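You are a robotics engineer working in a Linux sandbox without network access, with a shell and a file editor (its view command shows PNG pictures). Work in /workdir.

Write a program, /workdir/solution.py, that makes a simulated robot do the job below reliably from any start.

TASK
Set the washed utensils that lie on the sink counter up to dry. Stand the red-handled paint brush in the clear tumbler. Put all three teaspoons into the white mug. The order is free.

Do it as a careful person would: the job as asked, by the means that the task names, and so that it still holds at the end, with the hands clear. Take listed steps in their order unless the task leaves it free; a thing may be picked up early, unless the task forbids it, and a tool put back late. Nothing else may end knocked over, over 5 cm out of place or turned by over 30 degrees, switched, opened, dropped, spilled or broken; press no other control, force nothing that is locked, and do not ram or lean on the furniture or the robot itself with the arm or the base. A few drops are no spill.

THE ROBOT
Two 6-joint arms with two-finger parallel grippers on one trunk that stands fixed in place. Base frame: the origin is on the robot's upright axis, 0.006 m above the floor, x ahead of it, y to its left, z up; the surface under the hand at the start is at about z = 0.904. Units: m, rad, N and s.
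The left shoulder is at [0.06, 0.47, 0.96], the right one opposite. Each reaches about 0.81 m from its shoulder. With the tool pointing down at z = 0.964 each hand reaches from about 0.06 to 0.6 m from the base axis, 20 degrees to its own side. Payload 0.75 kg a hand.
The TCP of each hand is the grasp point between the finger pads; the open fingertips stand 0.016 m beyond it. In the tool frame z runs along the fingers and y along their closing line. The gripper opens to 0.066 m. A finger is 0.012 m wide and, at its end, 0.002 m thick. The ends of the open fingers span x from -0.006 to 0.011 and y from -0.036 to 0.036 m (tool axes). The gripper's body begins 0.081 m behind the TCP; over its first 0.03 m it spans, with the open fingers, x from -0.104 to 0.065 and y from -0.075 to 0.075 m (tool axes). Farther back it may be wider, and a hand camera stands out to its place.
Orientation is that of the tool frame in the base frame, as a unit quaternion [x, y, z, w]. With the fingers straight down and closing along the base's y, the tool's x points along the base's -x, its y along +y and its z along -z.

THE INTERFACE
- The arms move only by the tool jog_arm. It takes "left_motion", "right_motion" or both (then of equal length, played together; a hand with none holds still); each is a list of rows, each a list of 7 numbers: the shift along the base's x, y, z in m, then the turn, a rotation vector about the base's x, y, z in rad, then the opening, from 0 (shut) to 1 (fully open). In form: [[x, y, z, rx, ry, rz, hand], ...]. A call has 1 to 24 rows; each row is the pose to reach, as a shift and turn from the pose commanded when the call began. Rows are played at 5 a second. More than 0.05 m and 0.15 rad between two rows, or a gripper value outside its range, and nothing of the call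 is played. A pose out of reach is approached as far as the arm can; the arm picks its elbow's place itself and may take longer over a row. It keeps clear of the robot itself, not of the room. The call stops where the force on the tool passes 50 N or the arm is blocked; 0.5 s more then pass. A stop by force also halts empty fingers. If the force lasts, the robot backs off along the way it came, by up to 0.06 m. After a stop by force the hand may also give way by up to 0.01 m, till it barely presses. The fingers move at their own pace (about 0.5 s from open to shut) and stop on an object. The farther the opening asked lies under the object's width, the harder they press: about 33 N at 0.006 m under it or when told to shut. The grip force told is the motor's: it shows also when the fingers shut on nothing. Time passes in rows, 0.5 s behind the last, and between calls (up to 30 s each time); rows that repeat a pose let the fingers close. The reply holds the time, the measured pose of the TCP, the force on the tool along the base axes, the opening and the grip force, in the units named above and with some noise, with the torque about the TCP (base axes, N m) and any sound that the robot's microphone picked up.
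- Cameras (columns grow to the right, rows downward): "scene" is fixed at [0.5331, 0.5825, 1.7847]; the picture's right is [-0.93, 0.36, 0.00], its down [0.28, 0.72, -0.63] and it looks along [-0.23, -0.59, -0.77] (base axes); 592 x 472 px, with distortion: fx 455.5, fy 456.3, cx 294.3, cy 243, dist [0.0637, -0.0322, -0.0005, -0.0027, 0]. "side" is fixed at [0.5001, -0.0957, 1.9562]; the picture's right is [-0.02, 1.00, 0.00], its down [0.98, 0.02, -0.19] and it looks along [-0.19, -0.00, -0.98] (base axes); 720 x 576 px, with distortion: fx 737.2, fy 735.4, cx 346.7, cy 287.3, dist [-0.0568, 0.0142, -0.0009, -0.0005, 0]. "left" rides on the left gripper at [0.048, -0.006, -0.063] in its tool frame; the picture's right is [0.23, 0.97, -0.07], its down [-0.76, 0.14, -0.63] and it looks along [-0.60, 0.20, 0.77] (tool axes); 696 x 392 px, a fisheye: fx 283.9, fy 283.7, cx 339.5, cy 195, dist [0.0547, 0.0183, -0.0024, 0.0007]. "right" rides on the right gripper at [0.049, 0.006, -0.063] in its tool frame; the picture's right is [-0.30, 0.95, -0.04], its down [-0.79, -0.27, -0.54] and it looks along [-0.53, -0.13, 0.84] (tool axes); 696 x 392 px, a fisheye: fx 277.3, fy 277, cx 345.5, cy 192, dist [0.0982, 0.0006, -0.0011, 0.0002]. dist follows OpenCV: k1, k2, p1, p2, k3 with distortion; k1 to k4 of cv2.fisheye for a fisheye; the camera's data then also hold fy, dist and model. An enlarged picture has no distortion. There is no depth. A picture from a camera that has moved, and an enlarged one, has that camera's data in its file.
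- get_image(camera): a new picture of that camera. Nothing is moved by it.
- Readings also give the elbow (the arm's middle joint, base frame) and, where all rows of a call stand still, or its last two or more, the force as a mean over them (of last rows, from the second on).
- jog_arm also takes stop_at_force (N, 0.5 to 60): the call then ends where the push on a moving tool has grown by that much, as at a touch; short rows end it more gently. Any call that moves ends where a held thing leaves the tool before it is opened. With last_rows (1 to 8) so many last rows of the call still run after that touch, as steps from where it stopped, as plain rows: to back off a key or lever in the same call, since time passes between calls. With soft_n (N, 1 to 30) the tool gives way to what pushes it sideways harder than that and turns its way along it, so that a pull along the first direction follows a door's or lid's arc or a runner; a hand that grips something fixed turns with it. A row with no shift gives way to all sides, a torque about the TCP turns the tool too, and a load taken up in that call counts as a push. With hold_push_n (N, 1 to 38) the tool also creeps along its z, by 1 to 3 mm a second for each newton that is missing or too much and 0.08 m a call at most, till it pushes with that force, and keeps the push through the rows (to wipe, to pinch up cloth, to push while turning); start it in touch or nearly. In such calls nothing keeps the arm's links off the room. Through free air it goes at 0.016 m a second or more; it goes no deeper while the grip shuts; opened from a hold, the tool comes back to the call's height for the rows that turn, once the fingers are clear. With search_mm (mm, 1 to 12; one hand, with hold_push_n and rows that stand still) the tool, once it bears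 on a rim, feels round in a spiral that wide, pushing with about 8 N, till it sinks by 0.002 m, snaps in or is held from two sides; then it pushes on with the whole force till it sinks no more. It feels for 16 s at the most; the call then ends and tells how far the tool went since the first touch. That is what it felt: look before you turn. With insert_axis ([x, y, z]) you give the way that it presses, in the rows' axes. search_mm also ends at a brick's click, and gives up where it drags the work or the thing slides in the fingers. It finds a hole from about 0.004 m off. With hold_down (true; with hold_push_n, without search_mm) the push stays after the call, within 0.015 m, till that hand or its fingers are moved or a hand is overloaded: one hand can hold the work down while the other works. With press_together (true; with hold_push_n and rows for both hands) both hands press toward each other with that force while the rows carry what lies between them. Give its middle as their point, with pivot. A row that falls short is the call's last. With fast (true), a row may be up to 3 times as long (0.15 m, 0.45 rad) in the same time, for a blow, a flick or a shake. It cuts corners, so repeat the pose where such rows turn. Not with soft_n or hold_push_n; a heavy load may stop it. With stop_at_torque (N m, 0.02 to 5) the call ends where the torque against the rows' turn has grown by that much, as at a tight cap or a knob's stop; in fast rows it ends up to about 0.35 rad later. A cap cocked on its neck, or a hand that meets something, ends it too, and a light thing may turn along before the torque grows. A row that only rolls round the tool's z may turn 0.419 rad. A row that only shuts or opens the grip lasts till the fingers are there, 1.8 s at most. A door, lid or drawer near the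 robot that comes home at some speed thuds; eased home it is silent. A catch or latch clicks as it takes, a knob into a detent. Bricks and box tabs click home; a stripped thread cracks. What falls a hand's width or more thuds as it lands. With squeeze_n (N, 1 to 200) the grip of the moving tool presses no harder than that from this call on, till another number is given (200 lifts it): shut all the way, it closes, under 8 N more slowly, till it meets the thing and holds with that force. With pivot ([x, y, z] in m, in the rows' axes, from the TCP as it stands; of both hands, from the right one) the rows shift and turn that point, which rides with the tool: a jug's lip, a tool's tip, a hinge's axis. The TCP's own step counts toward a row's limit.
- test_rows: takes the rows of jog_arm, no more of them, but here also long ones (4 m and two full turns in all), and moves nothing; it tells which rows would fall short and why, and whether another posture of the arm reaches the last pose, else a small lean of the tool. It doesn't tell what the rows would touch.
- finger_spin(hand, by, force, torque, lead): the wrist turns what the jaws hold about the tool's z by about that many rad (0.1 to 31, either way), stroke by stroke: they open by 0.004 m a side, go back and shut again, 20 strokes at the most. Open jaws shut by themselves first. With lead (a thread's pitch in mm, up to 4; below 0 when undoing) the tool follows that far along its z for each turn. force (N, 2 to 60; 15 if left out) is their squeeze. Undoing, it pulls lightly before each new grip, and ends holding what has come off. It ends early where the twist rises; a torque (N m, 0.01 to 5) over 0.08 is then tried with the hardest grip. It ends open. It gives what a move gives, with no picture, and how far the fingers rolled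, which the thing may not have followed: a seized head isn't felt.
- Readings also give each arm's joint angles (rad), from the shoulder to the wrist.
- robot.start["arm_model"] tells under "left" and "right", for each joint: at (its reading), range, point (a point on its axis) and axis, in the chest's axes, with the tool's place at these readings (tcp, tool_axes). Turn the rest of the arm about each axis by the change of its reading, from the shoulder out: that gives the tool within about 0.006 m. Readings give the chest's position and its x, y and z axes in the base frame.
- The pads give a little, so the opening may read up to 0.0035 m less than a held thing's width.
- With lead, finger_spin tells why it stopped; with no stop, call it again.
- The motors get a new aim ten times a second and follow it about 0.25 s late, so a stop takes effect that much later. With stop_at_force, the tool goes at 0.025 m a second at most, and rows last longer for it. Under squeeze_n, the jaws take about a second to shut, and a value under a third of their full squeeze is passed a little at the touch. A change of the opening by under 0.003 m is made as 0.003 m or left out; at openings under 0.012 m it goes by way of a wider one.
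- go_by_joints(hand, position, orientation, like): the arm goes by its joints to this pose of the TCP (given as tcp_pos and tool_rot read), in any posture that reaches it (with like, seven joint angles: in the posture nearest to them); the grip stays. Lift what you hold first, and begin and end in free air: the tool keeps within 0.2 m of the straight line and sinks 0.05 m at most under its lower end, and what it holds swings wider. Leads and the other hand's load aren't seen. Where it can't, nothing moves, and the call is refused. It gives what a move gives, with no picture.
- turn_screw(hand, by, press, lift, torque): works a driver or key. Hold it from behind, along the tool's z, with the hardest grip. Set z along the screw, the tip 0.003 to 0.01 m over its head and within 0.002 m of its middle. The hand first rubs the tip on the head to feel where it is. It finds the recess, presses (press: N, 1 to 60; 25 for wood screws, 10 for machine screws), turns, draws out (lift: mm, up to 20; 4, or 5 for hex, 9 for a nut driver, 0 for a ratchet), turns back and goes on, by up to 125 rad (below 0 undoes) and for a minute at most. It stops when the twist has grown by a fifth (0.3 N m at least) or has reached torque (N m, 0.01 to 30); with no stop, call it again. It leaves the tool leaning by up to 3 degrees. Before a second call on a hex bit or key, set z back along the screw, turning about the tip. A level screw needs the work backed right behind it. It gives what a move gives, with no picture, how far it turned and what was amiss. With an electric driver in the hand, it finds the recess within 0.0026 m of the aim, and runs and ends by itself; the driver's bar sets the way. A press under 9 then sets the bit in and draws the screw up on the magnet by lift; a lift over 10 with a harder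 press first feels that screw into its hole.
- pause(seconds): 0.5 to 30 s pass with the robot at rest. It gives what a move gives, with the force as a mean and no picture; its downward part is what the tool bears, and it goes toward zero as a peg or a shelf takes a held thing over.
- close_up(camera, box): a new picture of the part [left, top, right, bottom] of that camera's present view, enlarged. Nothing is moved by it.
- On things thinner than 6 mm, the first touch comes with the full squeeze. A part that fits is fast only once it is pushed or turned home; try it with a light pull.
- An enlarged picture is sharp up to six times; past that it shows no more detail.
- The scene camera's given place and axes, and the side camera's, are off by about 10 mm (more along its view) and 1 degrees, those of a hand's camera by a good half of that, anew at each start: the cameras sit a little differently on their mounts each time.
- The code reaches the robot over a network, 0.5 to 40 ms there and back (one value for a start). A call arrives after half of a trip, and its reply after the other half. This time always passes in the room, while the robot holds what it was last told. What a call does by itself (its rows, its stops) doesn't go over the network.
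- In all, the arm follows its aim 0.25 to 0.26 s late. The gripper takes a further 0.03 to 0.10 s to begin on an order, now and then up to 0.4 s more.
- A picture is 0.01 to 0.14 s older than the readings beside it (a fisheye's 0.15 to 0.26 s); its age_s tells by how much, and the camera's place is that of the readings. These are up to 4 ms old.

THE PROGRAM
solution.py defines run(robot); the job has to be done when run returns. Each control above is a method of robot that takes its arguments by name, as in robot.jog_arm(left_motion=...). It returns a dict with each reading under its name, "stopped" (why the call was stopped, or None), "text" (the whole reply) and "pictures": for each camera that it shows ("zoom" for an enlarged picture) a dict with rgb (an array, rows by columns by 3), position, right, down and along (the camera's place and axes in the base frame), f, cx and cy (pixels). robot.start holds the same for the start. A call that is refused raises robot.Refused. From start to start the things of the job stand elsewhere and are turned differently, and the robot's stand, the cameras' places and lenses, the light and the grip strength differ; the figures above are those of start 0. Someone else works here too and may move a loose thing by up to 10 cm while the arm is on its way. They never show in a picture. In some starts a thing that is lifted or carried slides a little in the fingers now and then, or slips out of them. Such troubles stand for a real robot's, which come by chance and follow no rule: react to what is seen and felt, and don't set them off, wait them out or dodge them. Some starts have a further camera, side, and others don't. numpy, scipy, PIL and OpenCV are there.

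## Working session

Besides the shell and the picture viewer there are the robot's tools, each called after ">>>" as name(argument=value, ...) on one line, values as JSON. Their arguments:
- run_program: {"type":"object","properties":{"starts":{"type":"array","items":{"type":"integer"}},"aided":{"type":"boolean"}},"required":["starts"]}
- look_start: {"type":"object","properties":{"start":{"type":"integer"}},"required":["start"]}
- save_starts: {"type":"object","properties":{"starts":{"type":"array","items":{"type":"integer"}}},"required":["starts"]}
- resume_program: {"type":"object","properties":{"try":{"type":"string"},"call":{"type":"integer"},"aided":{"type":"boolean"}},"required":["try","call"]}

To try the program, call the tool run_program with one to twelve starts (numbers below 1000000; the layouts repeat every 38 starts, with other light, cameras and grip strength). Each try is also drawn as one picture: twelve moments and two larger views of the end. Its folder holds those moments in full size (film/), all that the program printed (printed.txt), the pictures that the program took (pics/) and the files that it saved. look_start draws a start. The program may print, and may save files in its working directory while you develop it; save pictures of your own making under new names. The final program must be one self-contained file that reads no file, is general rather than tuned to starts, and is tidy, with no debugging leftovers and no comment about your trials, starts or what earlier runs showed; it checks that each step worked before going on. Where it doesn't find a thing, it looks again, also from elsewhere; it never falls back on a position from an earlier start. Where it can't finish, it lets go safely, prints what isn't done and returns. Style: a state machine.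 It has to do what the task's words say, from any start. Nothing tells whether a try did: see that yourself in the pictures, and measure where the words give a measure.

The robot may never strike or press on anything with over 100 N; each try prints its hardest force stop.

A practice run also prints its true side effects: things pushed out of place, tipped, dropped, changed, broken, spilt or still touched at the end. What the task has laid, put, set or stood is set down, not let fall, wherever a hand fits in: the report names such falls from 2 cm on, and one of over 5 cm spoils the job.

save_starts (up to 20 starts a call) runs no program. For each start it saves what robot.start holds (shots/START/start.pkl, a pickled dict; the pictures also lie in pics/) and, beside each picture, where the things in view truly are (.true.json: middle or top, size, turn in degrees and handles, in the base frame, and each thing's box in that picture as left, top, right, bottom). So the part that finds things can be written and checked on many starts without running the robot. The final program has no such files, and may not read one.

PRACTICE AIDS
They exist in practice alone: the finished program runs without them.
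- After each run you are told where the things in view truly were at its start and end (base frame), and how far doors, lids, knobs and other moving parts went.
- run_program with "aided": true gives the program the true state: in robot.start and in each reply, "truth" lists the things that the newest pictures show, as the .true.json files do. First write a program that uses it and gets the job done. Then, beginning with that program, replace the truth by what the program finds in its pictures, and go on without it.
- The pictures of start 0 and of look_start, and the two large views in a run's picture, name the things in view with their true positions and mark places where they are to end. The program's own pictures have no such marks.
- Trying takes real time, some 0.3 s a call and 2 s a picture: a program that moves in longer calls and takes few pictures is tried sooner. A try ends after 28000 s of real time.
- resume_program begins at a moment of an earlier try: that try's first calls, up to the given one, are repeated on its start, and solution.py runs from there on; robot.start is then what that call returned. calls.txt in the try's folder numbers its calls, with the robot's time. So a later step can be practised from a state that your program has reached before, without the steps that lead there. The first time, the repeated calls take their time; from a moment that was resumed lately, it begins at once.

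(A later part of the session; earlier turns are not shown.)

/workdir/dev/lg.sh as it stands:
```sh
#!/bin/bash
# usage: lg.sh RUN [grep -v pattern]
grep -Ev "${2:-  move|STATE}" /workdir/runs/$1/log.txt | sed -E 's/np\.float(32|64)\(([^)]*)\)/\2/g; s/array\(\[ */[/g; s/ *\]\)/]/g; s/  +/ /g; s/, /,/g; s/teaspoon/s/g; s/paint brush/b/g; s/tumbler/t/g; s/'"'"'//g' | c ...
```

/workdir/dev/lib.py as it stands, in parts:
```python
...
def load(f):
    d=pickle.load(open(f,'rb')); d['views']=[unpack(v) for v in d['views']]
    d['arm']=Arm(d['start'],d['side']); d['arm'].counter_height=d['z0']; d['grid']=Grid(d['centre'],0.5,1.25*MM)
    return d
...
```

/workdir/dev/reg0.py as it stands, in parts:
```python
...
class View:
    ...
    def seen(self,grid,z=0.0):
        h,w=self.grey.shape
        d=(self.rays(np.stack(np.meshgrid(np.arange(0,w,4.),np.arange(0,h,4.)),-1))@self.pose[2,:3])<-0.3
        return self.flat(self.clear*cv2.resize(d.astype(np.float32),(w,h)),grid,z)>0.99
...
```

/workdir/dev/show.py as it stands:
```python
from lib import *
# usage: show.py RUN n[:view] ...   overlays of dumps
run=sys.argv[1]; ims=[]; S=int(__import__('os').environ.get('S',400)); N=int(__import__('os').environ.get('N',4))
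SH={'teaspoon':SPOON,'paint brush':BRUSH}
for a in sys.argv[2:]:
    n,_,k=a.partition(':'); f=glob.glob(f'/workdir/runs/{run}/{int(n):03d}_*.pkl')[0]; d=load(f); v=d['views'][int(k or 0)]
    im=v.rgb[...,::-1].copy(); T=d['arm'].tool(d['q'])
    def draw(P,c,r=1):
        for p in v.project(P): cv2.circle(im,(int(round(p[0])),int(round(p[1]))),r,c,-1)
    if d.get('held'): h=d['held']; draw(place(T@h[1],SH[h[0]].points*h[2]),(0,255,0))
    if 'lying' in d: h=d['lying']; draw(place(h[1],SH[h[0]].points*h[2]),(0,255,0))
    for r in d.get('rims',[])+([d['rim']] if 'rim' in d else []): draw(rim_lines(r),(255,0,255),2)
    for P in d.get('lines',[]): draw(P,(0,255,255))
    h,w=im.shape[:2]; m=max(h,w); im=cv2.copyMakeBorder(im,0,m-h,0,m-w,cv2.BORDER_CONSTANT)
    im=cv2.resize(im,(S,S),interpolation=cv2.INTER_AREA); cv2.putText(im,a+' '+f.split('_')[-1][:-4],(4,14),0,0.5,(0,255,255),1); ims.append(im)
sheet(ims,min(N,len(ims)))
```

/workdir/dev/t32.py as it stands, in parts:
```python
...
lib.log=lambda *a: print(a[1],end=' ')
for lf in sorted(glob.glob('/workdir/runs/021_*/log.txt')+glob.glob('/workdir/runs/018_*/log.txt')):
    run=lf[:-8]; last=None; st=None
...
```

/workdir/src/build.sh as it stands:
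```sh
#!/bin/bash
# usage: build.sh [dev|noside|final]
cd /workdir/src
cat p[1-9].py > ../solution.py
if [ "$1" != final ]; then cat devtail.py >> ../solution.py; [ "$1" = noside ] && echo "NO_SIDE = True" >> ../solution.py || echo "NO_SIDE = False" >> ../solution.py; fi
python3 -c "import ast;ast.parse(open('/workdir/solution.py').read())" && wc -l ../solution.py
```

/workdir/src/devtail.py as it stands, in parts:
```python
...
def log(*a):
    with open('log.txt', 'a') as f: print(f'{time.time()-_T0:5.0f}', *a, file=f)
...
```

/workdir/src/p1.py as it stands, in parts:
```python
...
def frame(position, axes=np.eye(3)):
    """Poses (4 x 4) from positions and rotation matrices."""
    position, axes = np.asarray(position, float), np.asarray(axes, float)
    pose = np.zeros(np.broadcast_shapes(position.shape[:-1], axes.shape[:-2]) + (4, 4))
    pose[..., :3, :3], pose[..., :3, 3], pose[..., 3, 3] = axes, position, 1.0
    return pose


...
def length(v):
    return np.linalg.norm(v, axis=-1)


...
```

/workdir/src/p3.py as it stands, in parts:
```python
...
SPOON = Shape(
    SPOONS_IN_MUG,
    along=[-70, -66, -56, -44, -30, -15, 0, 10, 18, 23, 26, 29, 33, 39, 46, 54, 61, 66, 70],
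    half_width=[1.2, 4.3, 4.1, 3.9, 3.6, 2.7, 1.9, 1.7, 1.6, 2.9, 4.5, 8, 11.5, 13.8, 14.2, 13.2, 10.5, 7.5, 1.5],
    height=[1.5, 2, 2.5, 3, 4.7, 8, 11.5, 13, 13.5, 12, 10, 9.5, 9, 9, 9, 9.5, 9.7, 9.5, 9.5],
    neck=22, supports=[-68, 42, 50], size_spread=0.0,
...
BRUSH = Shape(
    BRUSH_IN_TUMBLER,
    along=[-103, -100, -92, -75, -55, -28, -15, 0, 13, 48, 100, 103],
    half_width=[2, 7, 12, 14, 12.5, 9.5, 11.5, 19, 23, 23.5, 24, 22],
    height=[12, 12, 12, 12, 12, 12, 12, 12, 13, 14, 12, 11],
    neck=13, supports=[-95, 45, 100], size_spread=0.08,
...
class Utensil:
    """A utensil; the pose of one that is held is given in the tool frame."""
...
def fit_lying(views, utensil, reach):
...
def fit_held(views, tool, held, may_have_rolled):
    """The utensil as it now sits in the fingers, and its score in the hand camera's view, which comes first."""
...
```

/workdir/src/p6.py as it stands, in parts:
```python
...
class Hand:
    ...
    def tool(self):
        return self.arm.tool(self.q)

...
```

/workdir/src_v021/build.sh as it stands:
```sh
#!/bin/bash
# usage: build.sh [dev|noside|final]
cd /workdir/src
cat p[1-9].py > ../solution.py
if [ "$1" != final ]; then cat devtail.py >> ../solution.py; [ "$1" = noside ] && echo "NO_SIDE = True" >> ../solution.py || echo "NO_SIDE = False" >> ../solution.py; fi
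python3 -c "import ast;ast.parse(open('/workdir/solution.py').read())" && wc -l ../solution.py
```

>>> run_program(starts=[62,15,17,23,37,31,32,64], aided=true)

```text
start 62: the program ran to its end; ended at 91 s after 57 calls; force stops 0; side effects: none; picture: runs/028_start62/film.png
truly, at the start (base frame, m): teaspoon middle [0.505, -0.14, 0.923], turned 48.0 degrees; transfer-wrapped mug middle [0.494, -0.36, 0.963], turned -157.0 degrees; teaspoon middle [0.57, -0.164, 0.923], turned -110.0 degrees; teaspoon middle [0.642, -0.239, 0.923], turned 93.0 degrees; paint brush middle [0.407, -0.2, 0.924], turned 84.0 degrees; tumbler middle [0.522, 0.018, 0.959], turned -72.0 degrees; tall steel canister lid middle [0.643, -0.459, 1.202], turned -173.0 degrees; paper towel roll middle [0.457, -0.623, 1.357], turned 173.0 degrees; tall steel canister middle [0.643, -0.459, 1.064], turned -173.0 degrees
truly, at the end (base frame, m): teaspoon middle [0.505, -0.14, 0.923], turned 48.0 degrees; transfer-wrapped mug middle [0.494, -0.36, 0.963], turned -157.0 degrees; teaspoon middle [0.57, -0.164, 0.923], turned -110.0 degrees; teaspoon middle [0.642, -0.239, 0.923], turned 93.0 degrees; paint brush middle [0.539, 0.049, 1.014], turned 60.0 degrees; tumbler middle [0.522, 0.02, 0.959], turned -73.0 degrees; tall steel canister lid middle [0.643, -0.459, 1.202], turned -173.0 degrees; paper towel roll middle [0.457, -0.623, 1.357], turned 173.0 degrees; tall steel canister middle [0.643, -0.459, 1.064], turned -173.0 degrees
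truly, parts that move: spoon drawer slides from 0 (shut) to 351 (open) mm: 0 at the start, 0 to 0 on the way, 0 at the end; microwave door turns from 0 (shut) to 100 (open) degrees: 0 at the start, 0 to 0 on the way, 0 at the end
Not done: 1 x paint brush not in the tumbler; 3 x teaspoon not in the mug
loc sur cho app gra car aim ins rel fin
real time 158 cpu 21

start 15: the program ran to its end; ended at 90 s after 58 calls; force stops 0; side effects: none; picture: runs/028_start15/film.png
truly, at the start (base frame, m): teaspoon middle [0.454, -0.085, 0.916], turned -66.0 degrees; transfer-wrapped mug middle [0.543, -0.26, 0.956], turned -7.0 degrees; teaspoon middle [0.516, -0.115, 0.916], turned -84.0 degrees; teaspoon middle [0.587, -0.124, 0.916], turned -107.0 degrees; paint brush middle [0.367, -0.19, 0.917], turned 105.0 degrees; tumbler middle [0.511, 0.074, 0.954], turned 76.0 degrees; tap spout middle [0.666, 0.676, 1.181], turned to 0.0 degrees (shut 0.0, open 60.0); tall steel canister lid middle [0.693, -0.32, 1.187], turned -175.0 degrees; paper towel roll middle [0.515, -0.548, 1.332], turned -173.0 degrees
truly, at the end (base frame, m): teaspoon middle [0.454, -0.085, 0.916], turned -66.0 degrees; transfer-wrapped mug middle [0.543, -0.26, 0.956], turned -7.0 degrees; teaspoon middle [0.516, -0.115, 0.916], turned -84.0 degrees; teaspoon middle [0.587, -0.124, 0.916], turned -107.0 degrees; paint brush middle [0.496, 0.106, 1.012], turned 118.0 degrees; tumbler middle [0.51, 0.074, 0.954], turned 76.0 degrees; tap spout middle [0.666, 0.676, 1.181], turned to 0.0 degrees (shut 0.0, open 60.0); paper towel roll middle [0.515, -0.548, 1.332], turned -173.0 degrees; tall steel canister lid middle [0.693, -0.32, 1.187], turned -175.0 degrees
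truly, parts that move: tap spout turns from 0 (shut) to 60 (open) degrees: 0 at the start, 0 to 0 on the way, 0 at the end; spoon drawer slides from 0 (shut) to 351 (open) mm: 0 at the start, 0 to 0 on the way, 0 at the end; microwave door turns from 0 (shut) to 100 (open) degrees: 0 at the start, 0 to 0 on the way, 0 at the end; microwave turntable turns from 0 (shut) to 90 (open) degrees: 0 at the start, 0 to 0 on the way, 0 at the end
Not done: 1 x paint brush not in the tumbler; 3 x teaspoon not in the mug
loc sur cho app gra car aim ins rel fin
real time 173 cpu 22

start 17: the program ran to its end; ended at 95 s after 68 calls; force stops 0; side effects: none; picture: runs/028_start17/film.png
truly, at the start (base frame, m): teaspoon middle [0.477, -0.097, 0.92], turned -79.0 degrees; transfer-wrapped mug middle [0.409, -0.332, 0.96], turned -161.0 degrees; teaspoon middle [0.545, -0.147, 0.92], turned -83.0 degrees; teaspoon middle [0.619, -0.181, 0.92], turned -89.0 degrees; paint brush middle [0.411, -0.137, 0.921], turned -92.0 degrees; tumbler middle [0.531, 0.093, 0.958], turned -127.0 degrees; tall steel canister lid middle [0.641, -0.361, 1.18], turned -133.0 degrees; paper towel roll middle [0.482, -0.569, 1.337], turned 179.0 degrees; tall steel canister middle [0.641, -0.361, 1.051], turned -133.0 degrees; microwave door middle [0.413, -0.687, 1.064], turned to 0.0 degrees (shut 0.0, open 100.0)
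truly, at the end (base frame, m): teaspoon middle [0.477, -0.097, 0.92], turned -79.0 degrees; transfer-wrapped mug middle [0.409, -0.332, 0.96], turned -161.0 degrees; teaspoon middle [0.545, -0.147, 0.92], turned -83.0 degrees; teaspoon middle [0.619, -0.181, 0.92], turned -89.0 degrees; paint brush middle [0.563, 0.084, 1.016], turned -17.0 degrees; tumbler middle [0.529, 0.093, 0.958], turned -127.0 degrees; tall steel canister lid middle [0.641, -0.361, 1.18], turned -133.0 degrees; paper towel roll middle [0.482, -0.569, 1.337], turned 179.0 degrees; tall steel canister middle [0.641, -0.361, 1.051], turned -133.0 degrees; microwave door middle [0.413, -0.687, 1.064], turned to 0.0 degrees (shut 0.0, open 100.0)
truly, parts that move: microwave door turns from 0 (shut) to 100 (open) degrees: 0 at the start, 0 to 0 on the way, 0 at the end; spoon drawer slides from 0 (shut) to 351 (open) mm: 0 at the start, 0 to 0 on the way, 0 at the end; microwave turntable turns from 0 (shut) to 90 (open) degrees: 0 at the start, 0 to 0 on the way, 0 at the end
Not done: 1 x paint brush not in the tumbler; 3 x teaspoon not in the mug
loc sur cho app gra car aim car aim car aim ins rel fin
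real time 175 cpu 23

start 23: the program ran to its end; ended at 92 s after 63 calls; force stops 0; side effects: none; picture: runs/028_start23/film.png
truly, at the start (base frame, m): teaspoon middle [0.474, -0.084, 0.916], turned -79.0 degrees; transfer-wrapped mug middle [0.498, -0.269, 0.956], turned -108.0 degrees; teaspoon middle [0.543, -0.065, 0.916], turned -95.0 degrees; teaspoon middle [0.609, -0.159, 0.916], turned -82.0 degrees; paint brush middle [0.381, 0.018, 0.917], turned -84.0 degrees; tumbler middle [0.484, 0.077, 0.953], turned -93.0 degrees; tall steel canister lid middle [0.633, -0.358, 1.187], turned -161.0 degrees
truly, at the end (base frame, m): teaspoon middle [0.474, -0.084, 0.916], turned -79.0 degrees; transfer-wrapped mug middle [0.498, -0.269, 0.956], turned -108.0 degrees; teaspoon middle [0.543, -0.065, 0.916], turned -95.0 degrees; teaspoon middle [0.609, -0.159, 0.916], turned -82.0 degrees; paint brush middle [0.571, 0.195, 0.919], turned 77.0 degrees; tumbler middle [0.483, 0.076, 0.953], turned -94.0 degrees; tall steel canister lid middle [0.633, -0.358, 1.187], turned -161.0 degrees; tall steel canister middle [0.633, -0.358, 1.053], turned -161.0 degrees
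truly, parts that move: spoon drawer slides from 0 (shut) to 351 (open) mm: 65.3 at the start, 65.3 to 65.3 on the way, 65.3 at the end; microwave door turns from 0 (shut) to 100 (open) degrees: 0 at the start, 0 to 0 on the way, 0 at the end
Not done: 1 x paint brush not in the tumbler; 3 x teaspoon not in the mug
loc sur cho app gra car aim ins rel fin
real time 192 cpu 22

start 37: the program ran to its end; ended at 86 s after 58 calls; force stops 0; side effects: none; picture: runs/028_start37/film.png
truly, at the start (base frame, m): teaspoon middle [0.339, -0.171, 0.91], turned -70.0 degrees; transfer-wrapped mug middle [0.394, 0.084, 0.95], turned 134.0 degrees; teaspoon middle [0.513, -0.102, 0.91], turned -81.0 degrees; teaspoon middle [0.575, -0.144, 0.91], turned 57.0 degrees; paint brush middle [0.408, -0.097, 0.911], turned -64.0 degrees; tumbler middle [0.46, -0.283, 0.946], turned 160.0 degrees; tall steel canister lid middle [0.684, -0.308, 1.18], turned 169.0 degrees; tap spout middle [0.691, 0.651, 1.175], turned to 0.0 degrees (shut 0.0, open 60.0); tall steel canister middle [0.684, -0.308, 1.046], turned 169.0 degrees; paper towel roll middle [0.473, -0.563, 1.343], turned -176.0 degrees
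truly, at the end (base frame, m): teaspoon middle [0.339, -0.171, 0.91], turned -70.0 degrees; transfer-wrapped mug middle [0.394, 0.084, 0.95], turned 134.0 degrees; teaspoon middle [0.513, -0.102, 0.91], turned -81.0 degrees; teaspoon middle [0.575, -0.144, 0.91], turned 57.0 degrees; paint brush middle [0.483, -0.258, 1.001], turned 49.0 degrees; tumbler middle [0.461, -0.283, 0.946], turned 160.0 degrees; tall steel canister lid middle [0.684, -0.308, 1.18], turned 169.0 degrees; tap spout middle [0.691, 0.651, 1.175], turned to 0.0 degrees (shut 0.0, open 60.0); tall steel canister middle [0.684, -0.308, 1.046], turned 169.0 degrees
truly, parts that move: tap spout turns from 0 (shut) to 60 (open) degrees: 0 at the start, 0 to 0 on the way, 0 at the end; spoon drawer slides from 0 (shut) to 351 (open) mm: 0 at the start, 0 to 0 on the way, 0 at the end; microwave door turns from 0 (shut) to 100 (open) degrees: 0 at the start, 0 to 0 on the way, 0 at the end
Not done: 1 x paint brush not in the tumbler; 3 x teaspoon not in the mug
loc sur cho app gra car aim ins rel fin
real time 155 cpu 22

start 31: the program ran to its end; ended at 241 s after 176 calls; force stops 0; side effects: none; picture: runs/028_start31/film.png
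truly, at the start (base frame, m): teaspoon middle [0.406, -0.137, 0.925], turned 86.0 degrees; transfer-wrapped mug middle [0.425, -0.322, 0.965], turned -58.0 degrees; teaspoon middle [0.49, -0.152, 0.925], turned -83.0 degrees; teaspoon middle [0.363, -0.132, 0.925], turned -93.0 degrees; paint brush middle [0.557, -0.185, 0.926], turned 97.0 degrees; tumbler middle [0.503, 0.001, 0.961], turned 80.0 degrees; tall steel canister lid middle [0.604, -0.426, 1.194], turned -124.0 degrees; tall steel canister middle [0.604, -0.426, 1.061], turned -124.0 degrees; paper towel roll middle [0.398, -0.6, 1.338], turned 176.0 degrees; chalkboard sign middle [0.701, -0.234, 1.076], turned -124.0 degrees
truly, at the end (base frame, m): teaspoon middle [0.406, -0.137, 0.925], turned 86.0 degrees; transfer-wrapped mug middle [0.425, -0.322, 0.965], turned -58.0 degrees; teaspoon middle [0.49, -0.152, 0.925], turned -83.0 degrees; teaspoon middle [0.363, -0.132, 0.925], turned -93.0 degrees; paint brush middle [0.534, -0.004, 1.015], turned -11.0 degrees; tumbler middle [0.501, 0.001, 0.961], turned 81.0 degrees; tall steel canister lid middle [0.604, -0.426, 1.194], turned -124.0 degrees; tall steel canister middle [0.604, -0.426, 1.061], turned -124.0 degrees; paper towel roll middle [0.398, -0.6, 1.338], turned 176.0 degrees
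truly, parts that move: spoon drawer slides from 0 (shut) to 351 (open) mm: 0 at the start, 0 to 0 on the way, 0 at the end; microwave door turns from 0 (shut) to 100 (open) degrees: 0 at the start, 0 to 0 on the way, 0 at the end; microwave turntable turns from 0 (shut) to 90 (open) degrees: 0 at the start, 0 to 0 on the way, 0 at the end
Step GRASP was cut short: stopped in row 6 (right hand): the held thing left the tool; the commanded pose is now the measured one
Not done: 1 x paint brush not in the tumbler; 3 x teaspoon not in the mug
loc sur MOVE MOVE cho app gra rec sur MOVE cho app gra car aim ins rel fin
real time 500 cpu 46

start 32: the program ran to its end; ended at 84 s after 60 calls; force stops 0; side effects: none; picture: runs/028_start32/film.png
truly, at the start (base frame, m): teaspoon middle [0.475, -0.168, 0.919], turned -122.0 degrees; transfer-wrapped mug middle [0.494, 0.042, 0.959], turned 61.0 degrees; teaspoon middle [0.531, -0.202, 0.919], turned -96.0 degrees; teaspoon middle [0.605, -0.168, 0.919], turned 94.0 degrees; paint brush middle [0.343, -0.145, 0.92], turned -85.0 degrees; tumbler middle [0.508, -0.323, 0.956], turned 41.0 degrees; paper towel roll middle [0.403, -0.595, 1.351], turned 174.0 degrees; tall steel canister lid middle [0.682, -0.439, 1.178], turned 151.0 degrees; tall steel canister middle [0.682, -0.439, 1.05], turned 151.0 degrees; microwave door middle [0.324, -0.705, 1.063], turned to 0.0 degrees (shut 0.0, open 100.0); chalkboard sign middle [0.725, -0.216, 1.069], turned -106.0 degrees
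truly, at the end (base frame, m): teaspoon middle [0.475, -0.168, 0.919], turned -122.0 degrees; transfer-wrapped mug middle [0.494, 0.042, 0.959], turned 61.0 degrees; teaspoon middle [0.531, -0.202, 0.919], turned -96.0 degrees; teaspoon middle [0.605, -0.168, 0.919], turned 94.0 degrees; paint brush middle [0.54, -0.31, 1.013], turned 26.0 degrees; tumbler middle [0.508, -0.323, 0.956], turned 41.0 degrees; paper towel roll middle [0.403, -0.595, 1.351], turned 174.0 degrees; tall steel canister lid middle [0.682, -0.439, 1.178], turned 151.0 degrees; microwave door middle [0.324, -0.705, 1.063], turned to 0.0 degrees (shut 0.0, open 100.0); tall steel canister middle [0.682, -0.439, 1.05], turned 151.0 degrees
truly, parts that move: microwave door turns from 0 (shut) to 100 (open) degrees: 0 at the start, 0 to 0 on the way, 0 at the end; spoon drawer slides from 0 (shut) to 351 (open) mm: 26.2 at the start, 26.2 to 26.2 on the way, 26.2 at the end
Not done: 1 x paint brush not in the tumbler; 3 x teaspoon not in the mug
loc sur cho app gra car aim car aim ins rel fin
real time 172 cpu 23

start 64: the program ran to its end; ended at 151 s after 98 calls; force stops 0; side effects: none; picture: runs/028_start64/film.png
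truly, at the start (base frame, m): teaspoon middle [0.398, -0.134, 0.912], turned -86.0 degrees; transfer-wrapped mug middle [0.472, 0.025, 0.952], turned -26.0 degrees; teaspoon middle [0.477, -0.13, 0.912], turned -89.0 degrees; teaspoon middle [0.594, -0.168, 0.912], turned 104.0 degrees; paint brush middle [0.317, -0.139, 0.912], turned -85.0 degrees; tumbler middle [0.443, -0.289, 0.948], turned 100.0 degrees; tall steel canister lid middle [0.62, -0.373, 1.186], turned 173.0 degrees; tall steel canister middle [0.62, -0.373, 1.051], turned 173.0 degrees; paper towel roll middle [0.437, -0.597, 1.337], turned -179.0 degrees; tap spout middle [0.711, 0.605, 1.177], turned to 0.0 degrees (shut 0.0, open 60.0)
truly, at the end (base frame, m): teaspoon middle [0.398, -0.134, 0.912], turned -86.0 degrees; transfer-wrapped mug middle [0.472, 0.025, 0.952], turned -26.0 degrees; teaspoon middle [0.477, -0.13, 0.912], turned -89.0 degrees; teaspoon middle [0.594, -0.168, 0.912], turned 104.0 degrees; paint brush middle [0.473, -0.275, 1.002], turned 24.0 degrees; tumbler middle [0.442, -0.289, 0.948], turned 100.0 degrees; tall steel canister lid middle [0.62, -0.373, 1.186], turned 173.0 degrees; tall steel canister middle [0.62, -0.373, 1.051], turned 173.0 degrees; paper towel roll middle [0.437, -0.597, 1.337], turned -179.0 degrees; tap spout middle [0.711, 0.605, 1.177], turned to 0.0 degrees (shut 0.0, open 60.0)
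truly, parts that move: tap spout turns from 0 (shut) to 60 (open) degrees: 0 at the start, 0 to 0 on the way, 0 at the end; spoon drawer slides from 0 (shut) to 351 (open) mm: 39.7 at the start, 39.7 to 39.7 on the way, 39.7 at the end; microwave door turns from 0 (shut) to 100 (open) degrees: 0 at the start, 0 to 0 on the way, 0 at the end
Not done: 1 x paint brush not in the tumbler; 3 x teaspoon not in the mug
loc sur cho app gra rec sur cho app gra car aim ins rel fin
real time 292 cpu 35
```

```bash
cd /workdir; src/build.sh dev; python3 dev/t40.py '028_*' | sed -E 's/  +/ /g' | head -8; grep -h "grip force" runs/028_*/log.txt | tr '\n' ' '; echo; tail -22 runs/028_start23/log.txt | cut -c1-200; ls runs/028_start23; cd dev; S=500 N=3 python3 show.py 028_start23 5:0 5:1 5:2 6:0 6:1 6:2
```

```text
1788 ../solution.py
028_start15 plan 32 [ 32.9 -26.8 19.3 -0.7 18.9] rest [ 36. -28.9 25.4 -2.7 15.2] size [79. 91.] 217 rim [90.2 38.2] 216 moved 1
028_start17 plan 30 [ 32.6 -27.4 18.5 -3.1 19.1] rest [ 36. -28.9 26.4 1.3 14.8] size [79. 91.] 218 rim [91.8 38.6] 219 moved 1
028_start23 plan 33 [ 74. 6.5 -38.6 -18.1 100.9] rest [ 89. 30.3 4604.4 -59. 8.2] size [77. 88.] 211 rim [88.1 36.8] 211 moved 1
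028_start31 plan 33 [ 31.9 -23.6 20.6 0.8 15. ] rest [ 36. -26.9 25.4 1.4 14.1] size [74. 86.] 205 rim [85.3 35.8] 213 moved 3
028_start32 plan 34 [ 36. -27.8 25.8 -1.7 15.2] rest [ 36. -27.8 25.7 -2.3 15.2] size [77. 89.] 212 rim [88.8 36.9] 213 moved 0
028_start37 plan 34 [ 37. -27.9 22. 0.5 19.7] rest [ 36. -27.2 24.6 -0.2 14.7] size [75. 86.] 206 rim [84.4 36. ] 208 moved 1
028_start62 plan 34 [ 36. -27.2 24.9 -0.2 15.3] rest [ 36. -27.2 25.6 -0.2 14.3] size [75. 86.] 207 rim [86.5 36.3] 206 moved 1
028_start64 plan 34 [ 37. -27.3 23.1 2.3 18.1] rest [ 36. -26.2 25.3 0.2 14.1] size [75. 86.] 205 rim [84.7 36.3] 208 moved 1
  160 grip force 7.9   164 grip force 8.6   177 grip force 8.2   488 grip force 8.3   162 grip force 7.6   143 grip force 7.2   144 grip force 7.8   281 grip force 8.4 
  147   move 44 t 71.8 to [ 0.361 -0.001  0.054] err [ -1.1  -2.8 -11.2] dq [-1  7 23  0 -7 -7] lead 0.046 F [-14.9, -27.0, -7.5]
  150 held 3 0.28 open 27.6 tip [-46.  16. -75.] roll -5
  150 STATE CARRY 47
  150 carry (0.8, array([0.5  , 0.223, 0.837]))
  159   move 48 t 77.8 to [0.494 0.101 0.239] err [ 3.  -0.5  2.4] dq [-12   5 -10  60  -5 -47] lead 0.042 F [5.0, 6.7, 8.3]
  159 STATE AIM 48
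  163 held 4 0.42 open 27.6 tip [  2.   6. -68.] roll 76
  163    rim tumbler scene 0.81 1.00 [0. 0.]
  163    rim tumbler side 0.63 0.71 [ 2. -1.]
  163 STATE INSERT 51
  167   move 52 t 80.0 to [0.498 0.102 0.213] err [ 0.7  1.4 -0.7] dq [  1  11 -21  -8  13   8] lead 0.042 F [-4.5, -5.1, -0.1]
  170   move 53 t 81.9 to [0.504 0.105 0.159] err [-1.6  0.   1.3] dq [  3 -10  19  -3 -17   5] lead 0.032 F [4.0, 6.3, 8.1]
  174   move 54 t 84.1 to [0.507 0.106 0.131] err [-1.3 -2.3 -5.2] dq [ -3  -6  20  14   3 -15] lead 0.055 F [-20.1, -23.7, -6.3]
  177 bottom 5 0.0281 [-1. -2. -5.]
  177    rim tumbler right 0.67 0.61 [-0. -0.]
  177    rim tumbler scene 0.62 0.87 [-0.  1.]
  177    rim tumbler side 0.65 0.51 [ 1. -0.]
  177 STATE RELEASE 57
  177 grip force 8.2
  184   move 59 t 88.6 to [0.476 0.061 0.176] err [3.5 3.8 2.8] dq [ -2  17 -31   8   3 -11] lead 0.057 F [18.0, 22.8, 3.9]
  187 STATE FINISH 62
  192   move 63 t 92.1 to [ 0.257 -0.136  0.282] err [ 4.6 -6.2  7.2] dq [ 11  -5 -19 -66  13  55] lead 0.023 F [-1.4, -4.2, -12.3]
001_survey.pkl
002_hover.pkl
003_held.pkl
004_held.pkl
005_bottom.pkl
006_survey.pkl
calls.txt
film
film.png
log.txt
pics
printed.txt
solution.py
```

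View /tmp/a.jpg

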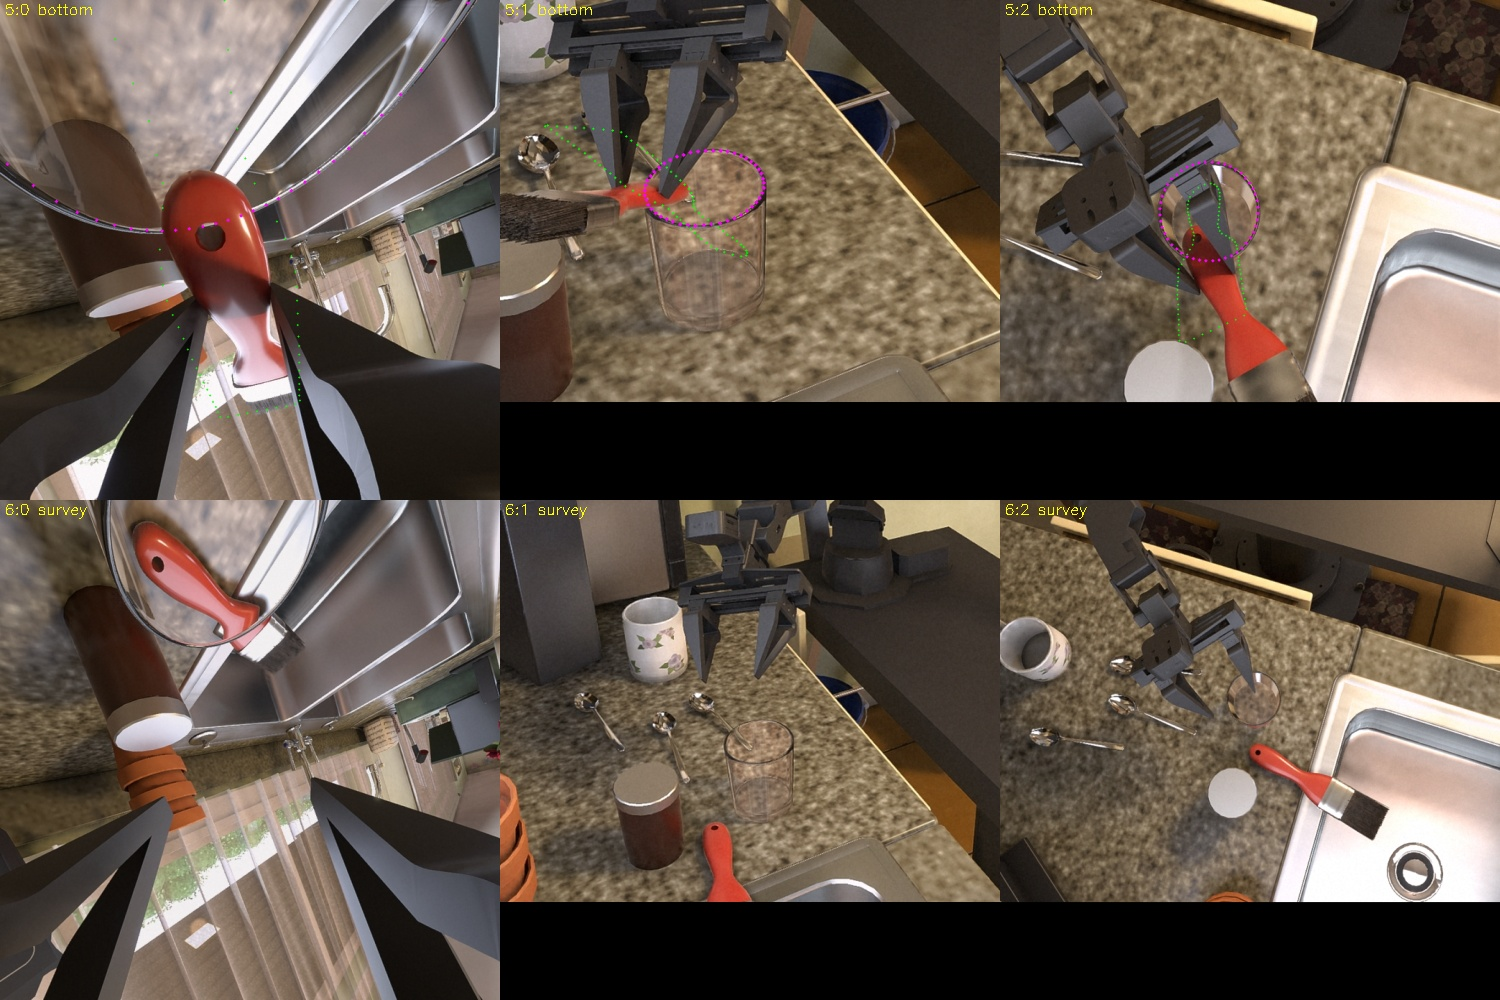

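```bash
cd /workdir; W=200 dev/lg.sh 028_start23 'STATE' | sed -n '11,26p'; python3 - <<'E'
import pickle,glob
for f in sorted(glob.glob('/workdir/runs/028_start23/00[1-4]*.pkl')):
    T=pickle.load(open(f,'rb'))['truth']
    if isinstance(T,dict): T=[t for v in T.values() for t in v]
    print(f[-14:],[(t['centre'],t['yaw'],t['tilt']) for t in T if t['name']=='paint brush'][:1])
E
cd dev; S=400 N=3 python3 show.py 028_start23 2:0 2:1 2:2 3:0 3:1 3:2
```

```text
 91 spoons [(1.27,0.0),(1.36,0.0),(1.19,0.0)] 1.17
 93 survey 1 [(b,[0.361,0.031]),(s,[0.596,-0.142]),(s,[0.459,-0.069]),(s,[0.528,-0.048])] [] [(mug,[0.493,-0.238]),(jar,[0.592,0.105]),(t,[0.464,0.093])]
 94 plans [(2.5,29/0/7,None),(4.4,28/-10/0,29/0/0)]
 113 move 28 t 54.0 to [ 0.357 -0.001 0.079] err [ 0.9 -5.6 -10. ] dq [ -7 -20 70 0 -40 2] lead 0.054 F [-15.6,-27.0,-9.4]
 116 hover 2 0.71 [0.4 0.1]
 116 rim mug scene 0.90 0.67 [-0. 0.]
 116 rim jar scene 0.72 0.59 [ 1. -0.]
 116 rim jar side 0.93 0.43 [1. 1.]
 116 rim t scene 0.75 1.00 [0. 1.]
 116 rim t side 0.76 1.00 [ 1. -0.]
 118 move 32 t 55.6 to [ 0.362 -0.001 0.048] err [ 0.8 3.5 -0.2] dq [ 2 13 -23 1 5 -1] lead 0.025 F [6.6,11.1,6.1]
 120 move 33 t 56.7 to [ 0.363 -0. 0.032] err [-0.4 1.8 2.4] dq [ 2 8 -23 0 16 0] lead 0.025 F [13.0,24.6,5.4]
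 123 move 34 t 58.2 to [ 0.365 -0. 0.02 ] err [-0.7 -0.4 1.2] dq [ 1 -8 11 0 -7 6] lead 0.022 F [14.0,26.4,5.6]
 125 move 35 t 59.4 to [ 0.364 -0. 0.02 ] err [-0.1 -0. 1.6] dq [ 0 -7 7 1 -7 1] lead 0.02 F [13.2,24.8,7.2]
 127 move 36 t 60.5 to [ 0.364 -0.001 0.02 ] err [ 0. -0.1 1.6] dq [ 0 -3 0 0 1 -1] lead 0.02 F [12.2,23.7,8.7]
 129 move 37 t 61.7 to [ 0.364 -0.001 0.02 ] err [-0.1 -0.1 1.6] dq [ 0 -3 0 -1 1 3] lead 0.02 F [-7.2,-9.9,-3.5]
001_survey.pkl [([0.381, 0.018, 0.917], -84.0, 0)]
/002_hover.pkl [([0.381, 0.018, 0.917], -84.0, 0)]
3/003_held.pkl [([0.389, -0.075, 0.942], -80.0, 2)]
3/004_held.pkl [([0.541, 0.103, 1.202], 28.0, 70)]
```

View /tmp/a.jpg

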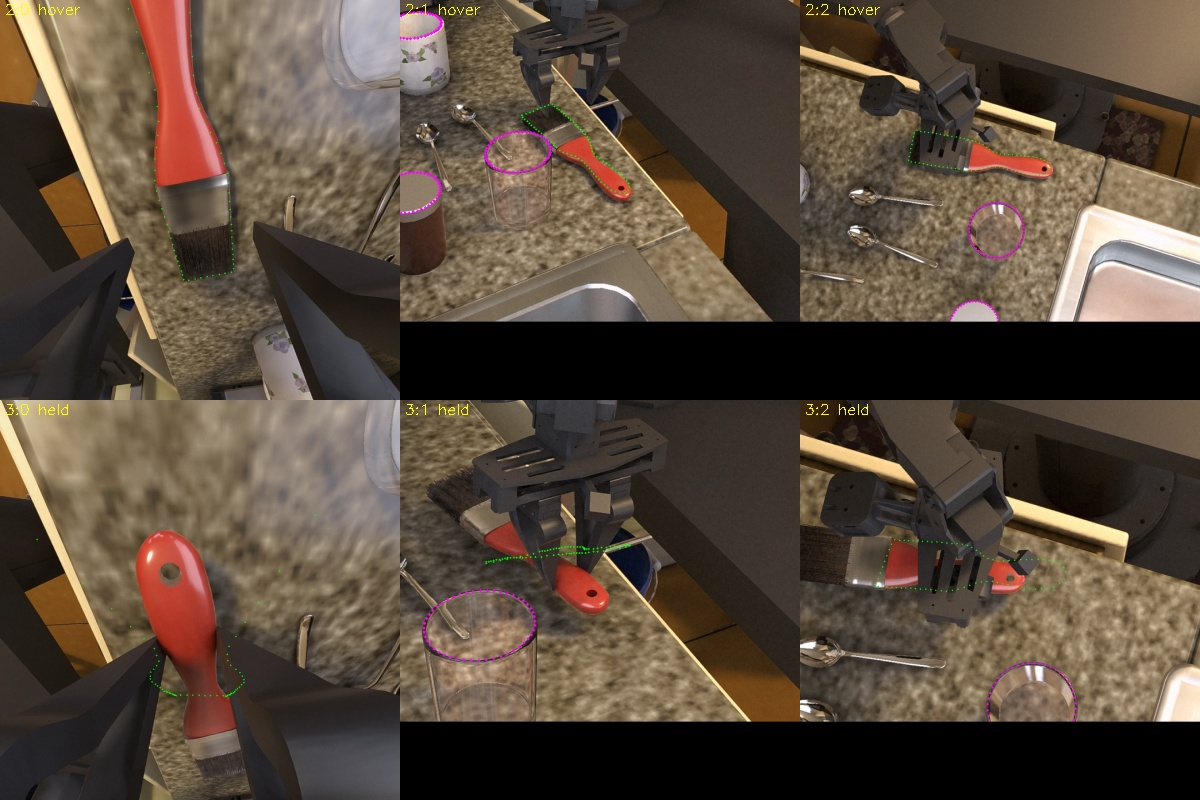

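```bash
cd /workdir; python3 - <<'E'
import glob,re,numpy as np
rows=[];shut=[]
for f in sorted(glob.glob('runs/01[5-9]_*/log.txt')+glob.glob('runs/02[0-8]_*/log.txt')):
    st=''
    for l in open(f):
        w=l.split()
        if len(w)<2: continue
        if w[1]=='STATE': st=w[2]
        if w[1]=='shut': shut.append((float(w[2]),f[5:-8]))
        if w[1]=='held': rows.append((f[5:-8],st,int(w[2]),float(w[3]),float(w[5]),' '.join(w[7:])))
print(len(rows))
sp=[r for r in rows if 0.8<r[4]<12]; br=[r for r in rows if r[4]>=12]
print('spoon',np.percentile([r[3] for r in sp],[0,1,2,5,10,50]),'brush',np.percentile([r[3] for r in br],[0,1,2,5,10,50]))
for r in rows:
    if r[4]>0.8 and r[3]<0.48: print(*r)
print(sorted(s[0] for s in shut if s[0]<12)[::12], sorted(s[0] for s in shut if s[0]<12)[-6:]); print(sorted(s for s in shut if 12<=s[0]<46))
E
```

```text
745
spoon [0.4  0.49 0.51 0.55 0.59 0.7 ] brush [0.28   0.39   0.4142 0.4765 0.53   0.65  ]
016_start22 AIM 30 0.46 48.5 [-6. -0. 8.] roll 3
016_start23 AIM 25 0.43 48.2 [2. 2. 2.] roll 0
016_start4 SET_DOWN 14 0.4 2.0 [ 1. -0. -22.] roll -47
018_start31 AIM 22 0.41 46.7 [ 3. -2. 0.] roll -1
024_start62 AIM 17 0.46 5.9 [2. 2. 1.] roll -17
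028_start23 GRASP 3 0.28 27.6 [-46. 16. -75.] roll -5
028_start23 AIM 4 0.42 27.6 [ 2. 6. -68.] roll 76
028_start31 SET_DOWN 4 0.42 20.5 [-4. -3. -6.] roll -12
028_start31 GRASP 6 0.39 21.3 [-4. 5. -2.] roll -1
028_start31 SET_DOWN 7 0.45 21.3 [-2. 6. -1.] roll 1
028_start31 GRASP 12 0.39 21.3 [-4. -0. 4.] roll -16
[0.0, 2.0, 2.2, 5.1, 5.3, 5.4, 5.5, 5.5, 5.6, 5.7, 5.8, 5.9, 6.0, 6.1, 6.2, 6.2, 6.3, 6.4, 6.5, 6.5, 6.7, 7.0, 9.7] [7.7, 8.6, 8.8, 9.7, 11.3, 11.6]
[(13.0, '021_start45'), (19.9, '024_start45'), (20.2, '018_start0'), (20.2, '024_start38'), (20.9, '028_start31'), (21.3, '028_start31'), (21.3, '028_start31'), (21.4, '016_start25'), (21.6, '018_start28'), (21.7, '028_start31'), (21.8, '016_start22'), (27.6, '028_start23'), (41.9, '028_start64')]
```

```bash
cd /workdir/dev; cat > t44.py <<'E'
from lib import *
fs=[]
for run in sorted(glob.glob('/workdir/runs/02[048]_*')+glob.glob('/workdir/runs/018_*')):
    a=sorted(glob.glob(run+'/*.pkl'))
    fs+=[g for f,g in zip(a,a[1:]) if f.endswith('hover.pkl') and g.endswith('held.pkl')]
kind=['paint brush','teaspoon'][int(sys.argv[1])]; n=0; t0=time.time()
for f in fs[::-1]:
    d=pickle.load(open(f,'rb'))
    if d['held'][0]!=kind or d['opening']<0.001: continue
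    n+=1
    if kind=='teaspoon' and n%5: continue
    d=load(f); T=d['arm'].tool(d['q']); sh=BRUSH if kind[0]=='p' else SPOON; good=Utensil(sh,*d['held'][1:3]); out=[]
    for s in (0,-0.06,-0.035,0.035,0.06):
        u=Utensil(sh,d['held'][3]@frame([s,0,0]),good.size); seen,sc=fit_held(d['views'],T,u,False)
        flat=fit_lying(d['views'][:1],replace(u,pose=T@u.pose),0.004)[1]
        out.append('%.2f/%.2f/%2.0f'%(flat,sc,length(seen.tip-good.tip)*1e3))
    print(f.split('/')[-2][1:].replace('start',''),'%2.0f'%(d['opening']*1e3),*out,flush=True)
    if time.time()-t0>200: break
E
export OMP_NUM_THREADS=1; (python3 t44.py 0 >/tmp/o0 & python3 t44.py 1 >/tmp/o1; wait); head -26 /tmp/o0 | sed 's/0\././g'; head -18 /tmp/o1 | sed 's/0\././g'
```

```text
28_64 47 .53/.63/ 0 .26/.06/67 .23/.59/ 1 .37/.63/ 3 .32/.26/67
28_62 47 .56/.61/ 0 .37/.26/82 .37/.60/ 0 .36/.54/ 3 .24/.27/62
28_37 47 .55/.69/ 0 .37/.42/86 .49/.62/ 2 .35/.68/ 1 .23/.37/33
28_32 48 .74/.77/ 0 .31/.28/140 .28/.70/ 5 .42/.78/ 1 .33/.28/62
28_31 48 .62/.63/ 0 .35/.25/61 .27/.75/14 .45/.48/19 .19/.27/58
28_31 21 .66/.39/ 0 .29/.32/77 .41/.64/ 8 .22/.44/ 4 .13/.04/59
28_31 21 .50/.39/ 0 .25/.09/83 .49/.46/25 .25/.48/ 5 .12/.02/57
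28_31 21 .56/.65/ 0 .38/.33/57 .48/.57/ 9 .36/.41/ 5 .19/.09/76
28_23 28 .32/.28/ 0 .50/.20/132 .24/.25/105 .32/.23/34 .35/.63/93
28_17 50 .58/.69/ 0 .40/.40/79 .42/.34/72 .34/.69/ 1 .21/.37/31
28_15 50 .68/.72/ 0 .49/.36/52 .29/.70/ 1 .36/.70/ 1 .30/.39/70
24_74 49 .61/.67/ 0 .37/.33/97 .42/.65/ 4 .34/.69/ 3 .32/.40/42
24_62 47 .57/.67/ 0 .38/.32/114 .20/.70/ 2 .41/.69/ 1 .16/.40/44
24_50 49 .69/.75/ 0 .39/.43/66 .38/.76/ 0 .37/.75/ 0 .29/.28/65
24_46 50 .68/.71/ 0 .48/.68/136 .45/.65/37 .43/.72/ 9 .29/.51/23
24_45 46 .66/.72/ 0 .40/.35/90 .21/.31/43 .28/.70/ 1 .31/.36/71
24_45 20 .58/.66/ 0 .42/.29/58 .50/.47/34 .39/.66/ 1 .30/.44/39
24_40 49 .66/.70/ 0 .32/.27/50 .28/.70/ 1 .33/.70/ 2 .21/.22/62
24_39 50 .70/.72/ 0 .41/.33/58 .29/.74/ 6 .40/.72/ 2 .27/.43/80
24_38 47 .65/.67/ 0 .37/.45/127 .19/.66/ 3 .37/.67/ 5 .29/.25/59
24_38 20 .64/.63/ 0 .45/.46/45 .54/.46/29 .39/.43/20 .31/.16/61
20_63 49 .57/.66/ 0 .30/.60/78 .24/.61/61 .40/.53/14 .34/.36/65
20_51 48 .64/.71/ 0 .42/.25/84 .35/.70/ 1 .36/.78/ 2 .23/.13/79
20_47 49 .73/.78/ 0 .36/.37/60 .35/.78/ 1 .42/.75/ 2 .24/.44/44
18_37 47 .56/.63/ 0 .37/.19/61 .43/.63/ 1 .34/.62/ 1 .21/.32/36
18_36 49 .69/.73/ 0 .45/.33/104 .39/.57/41 .40/.68/ 4 .36/.27/64
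24_62  5 .84/.79/ 0 .43/.62/30 .70/.80/10 .43/.71/36 .28/.37/112
24_50  2 .52/.53/18 .12/.39/58 .10/.47/19 .36/.50/57 .36/.50/70
24_46  2 .41/.41/13 .08/.18/50 .17/.08/38 .35/.66/60 .33/.48/71
24_45  6 .65/.67/ 0 .33/.32/61 .23/.57/ 3 .32/.65/ 1 .45/.42/56
24_40  6 .54/.55/ 0 .28/.42/46 .14/.33/37 .33/.35/32 .35/.40/64
24_39  2 .46/.50/21 .10/.39/69 .26/.36/49 .40/.54/23 .37/.57/94
24_39  6 .65/.66/ 0 .06/.58/40 .08/.55/32 .23/.46/15 .37/.51/71
20_63  5 .59/.59/ 0 .10/.13/36 .34/.25/38 .36/.38/19 .37/.28/67
20_63  2 .43/.68/ 7 .11/.06/66 .19/.11/62 .27/.24/52 .29/.51/62
20_51  7 .71/.62/10 .14/.06/73 .28/.16/48 .44/.43/47 .40/.42/63
20_47  2 .46/.45/15 .33/.23/53 .30/.26/36 .43/.39/41 .46/.44/60
18_37  6 .75/.72/ 0 .13/.14/52 .16/.39/11 .40/.73/ 0 .40/.34/77
18_36  6 .63/.70/ 0 .23/.26/74 .27/.26/77 .42/.55/47 .41/.44/101
18_34  2 .50/.61/39 .10/.13/55 .20/.34/29 .41/.40/42 .34/.45/39
18_33  7 .75/.82/ 0 .14/.34/61 .28/.36/31 .48/.68/45 .42/.50/96
18_32  6 .62/.65/ 0 .21/.08/59 .21/.54/ 8 .32/.60/ 0 .34/.36/57
18_29  6 .71/.77/ 0 .18/.17/54 .19/.61/ 3 .47/.55/53 .45/.48/63
18_28  5 .62/.70/ 0 .06/.19/38 .21/.18/32 .32/.70/ 0 .44/.32/34
```

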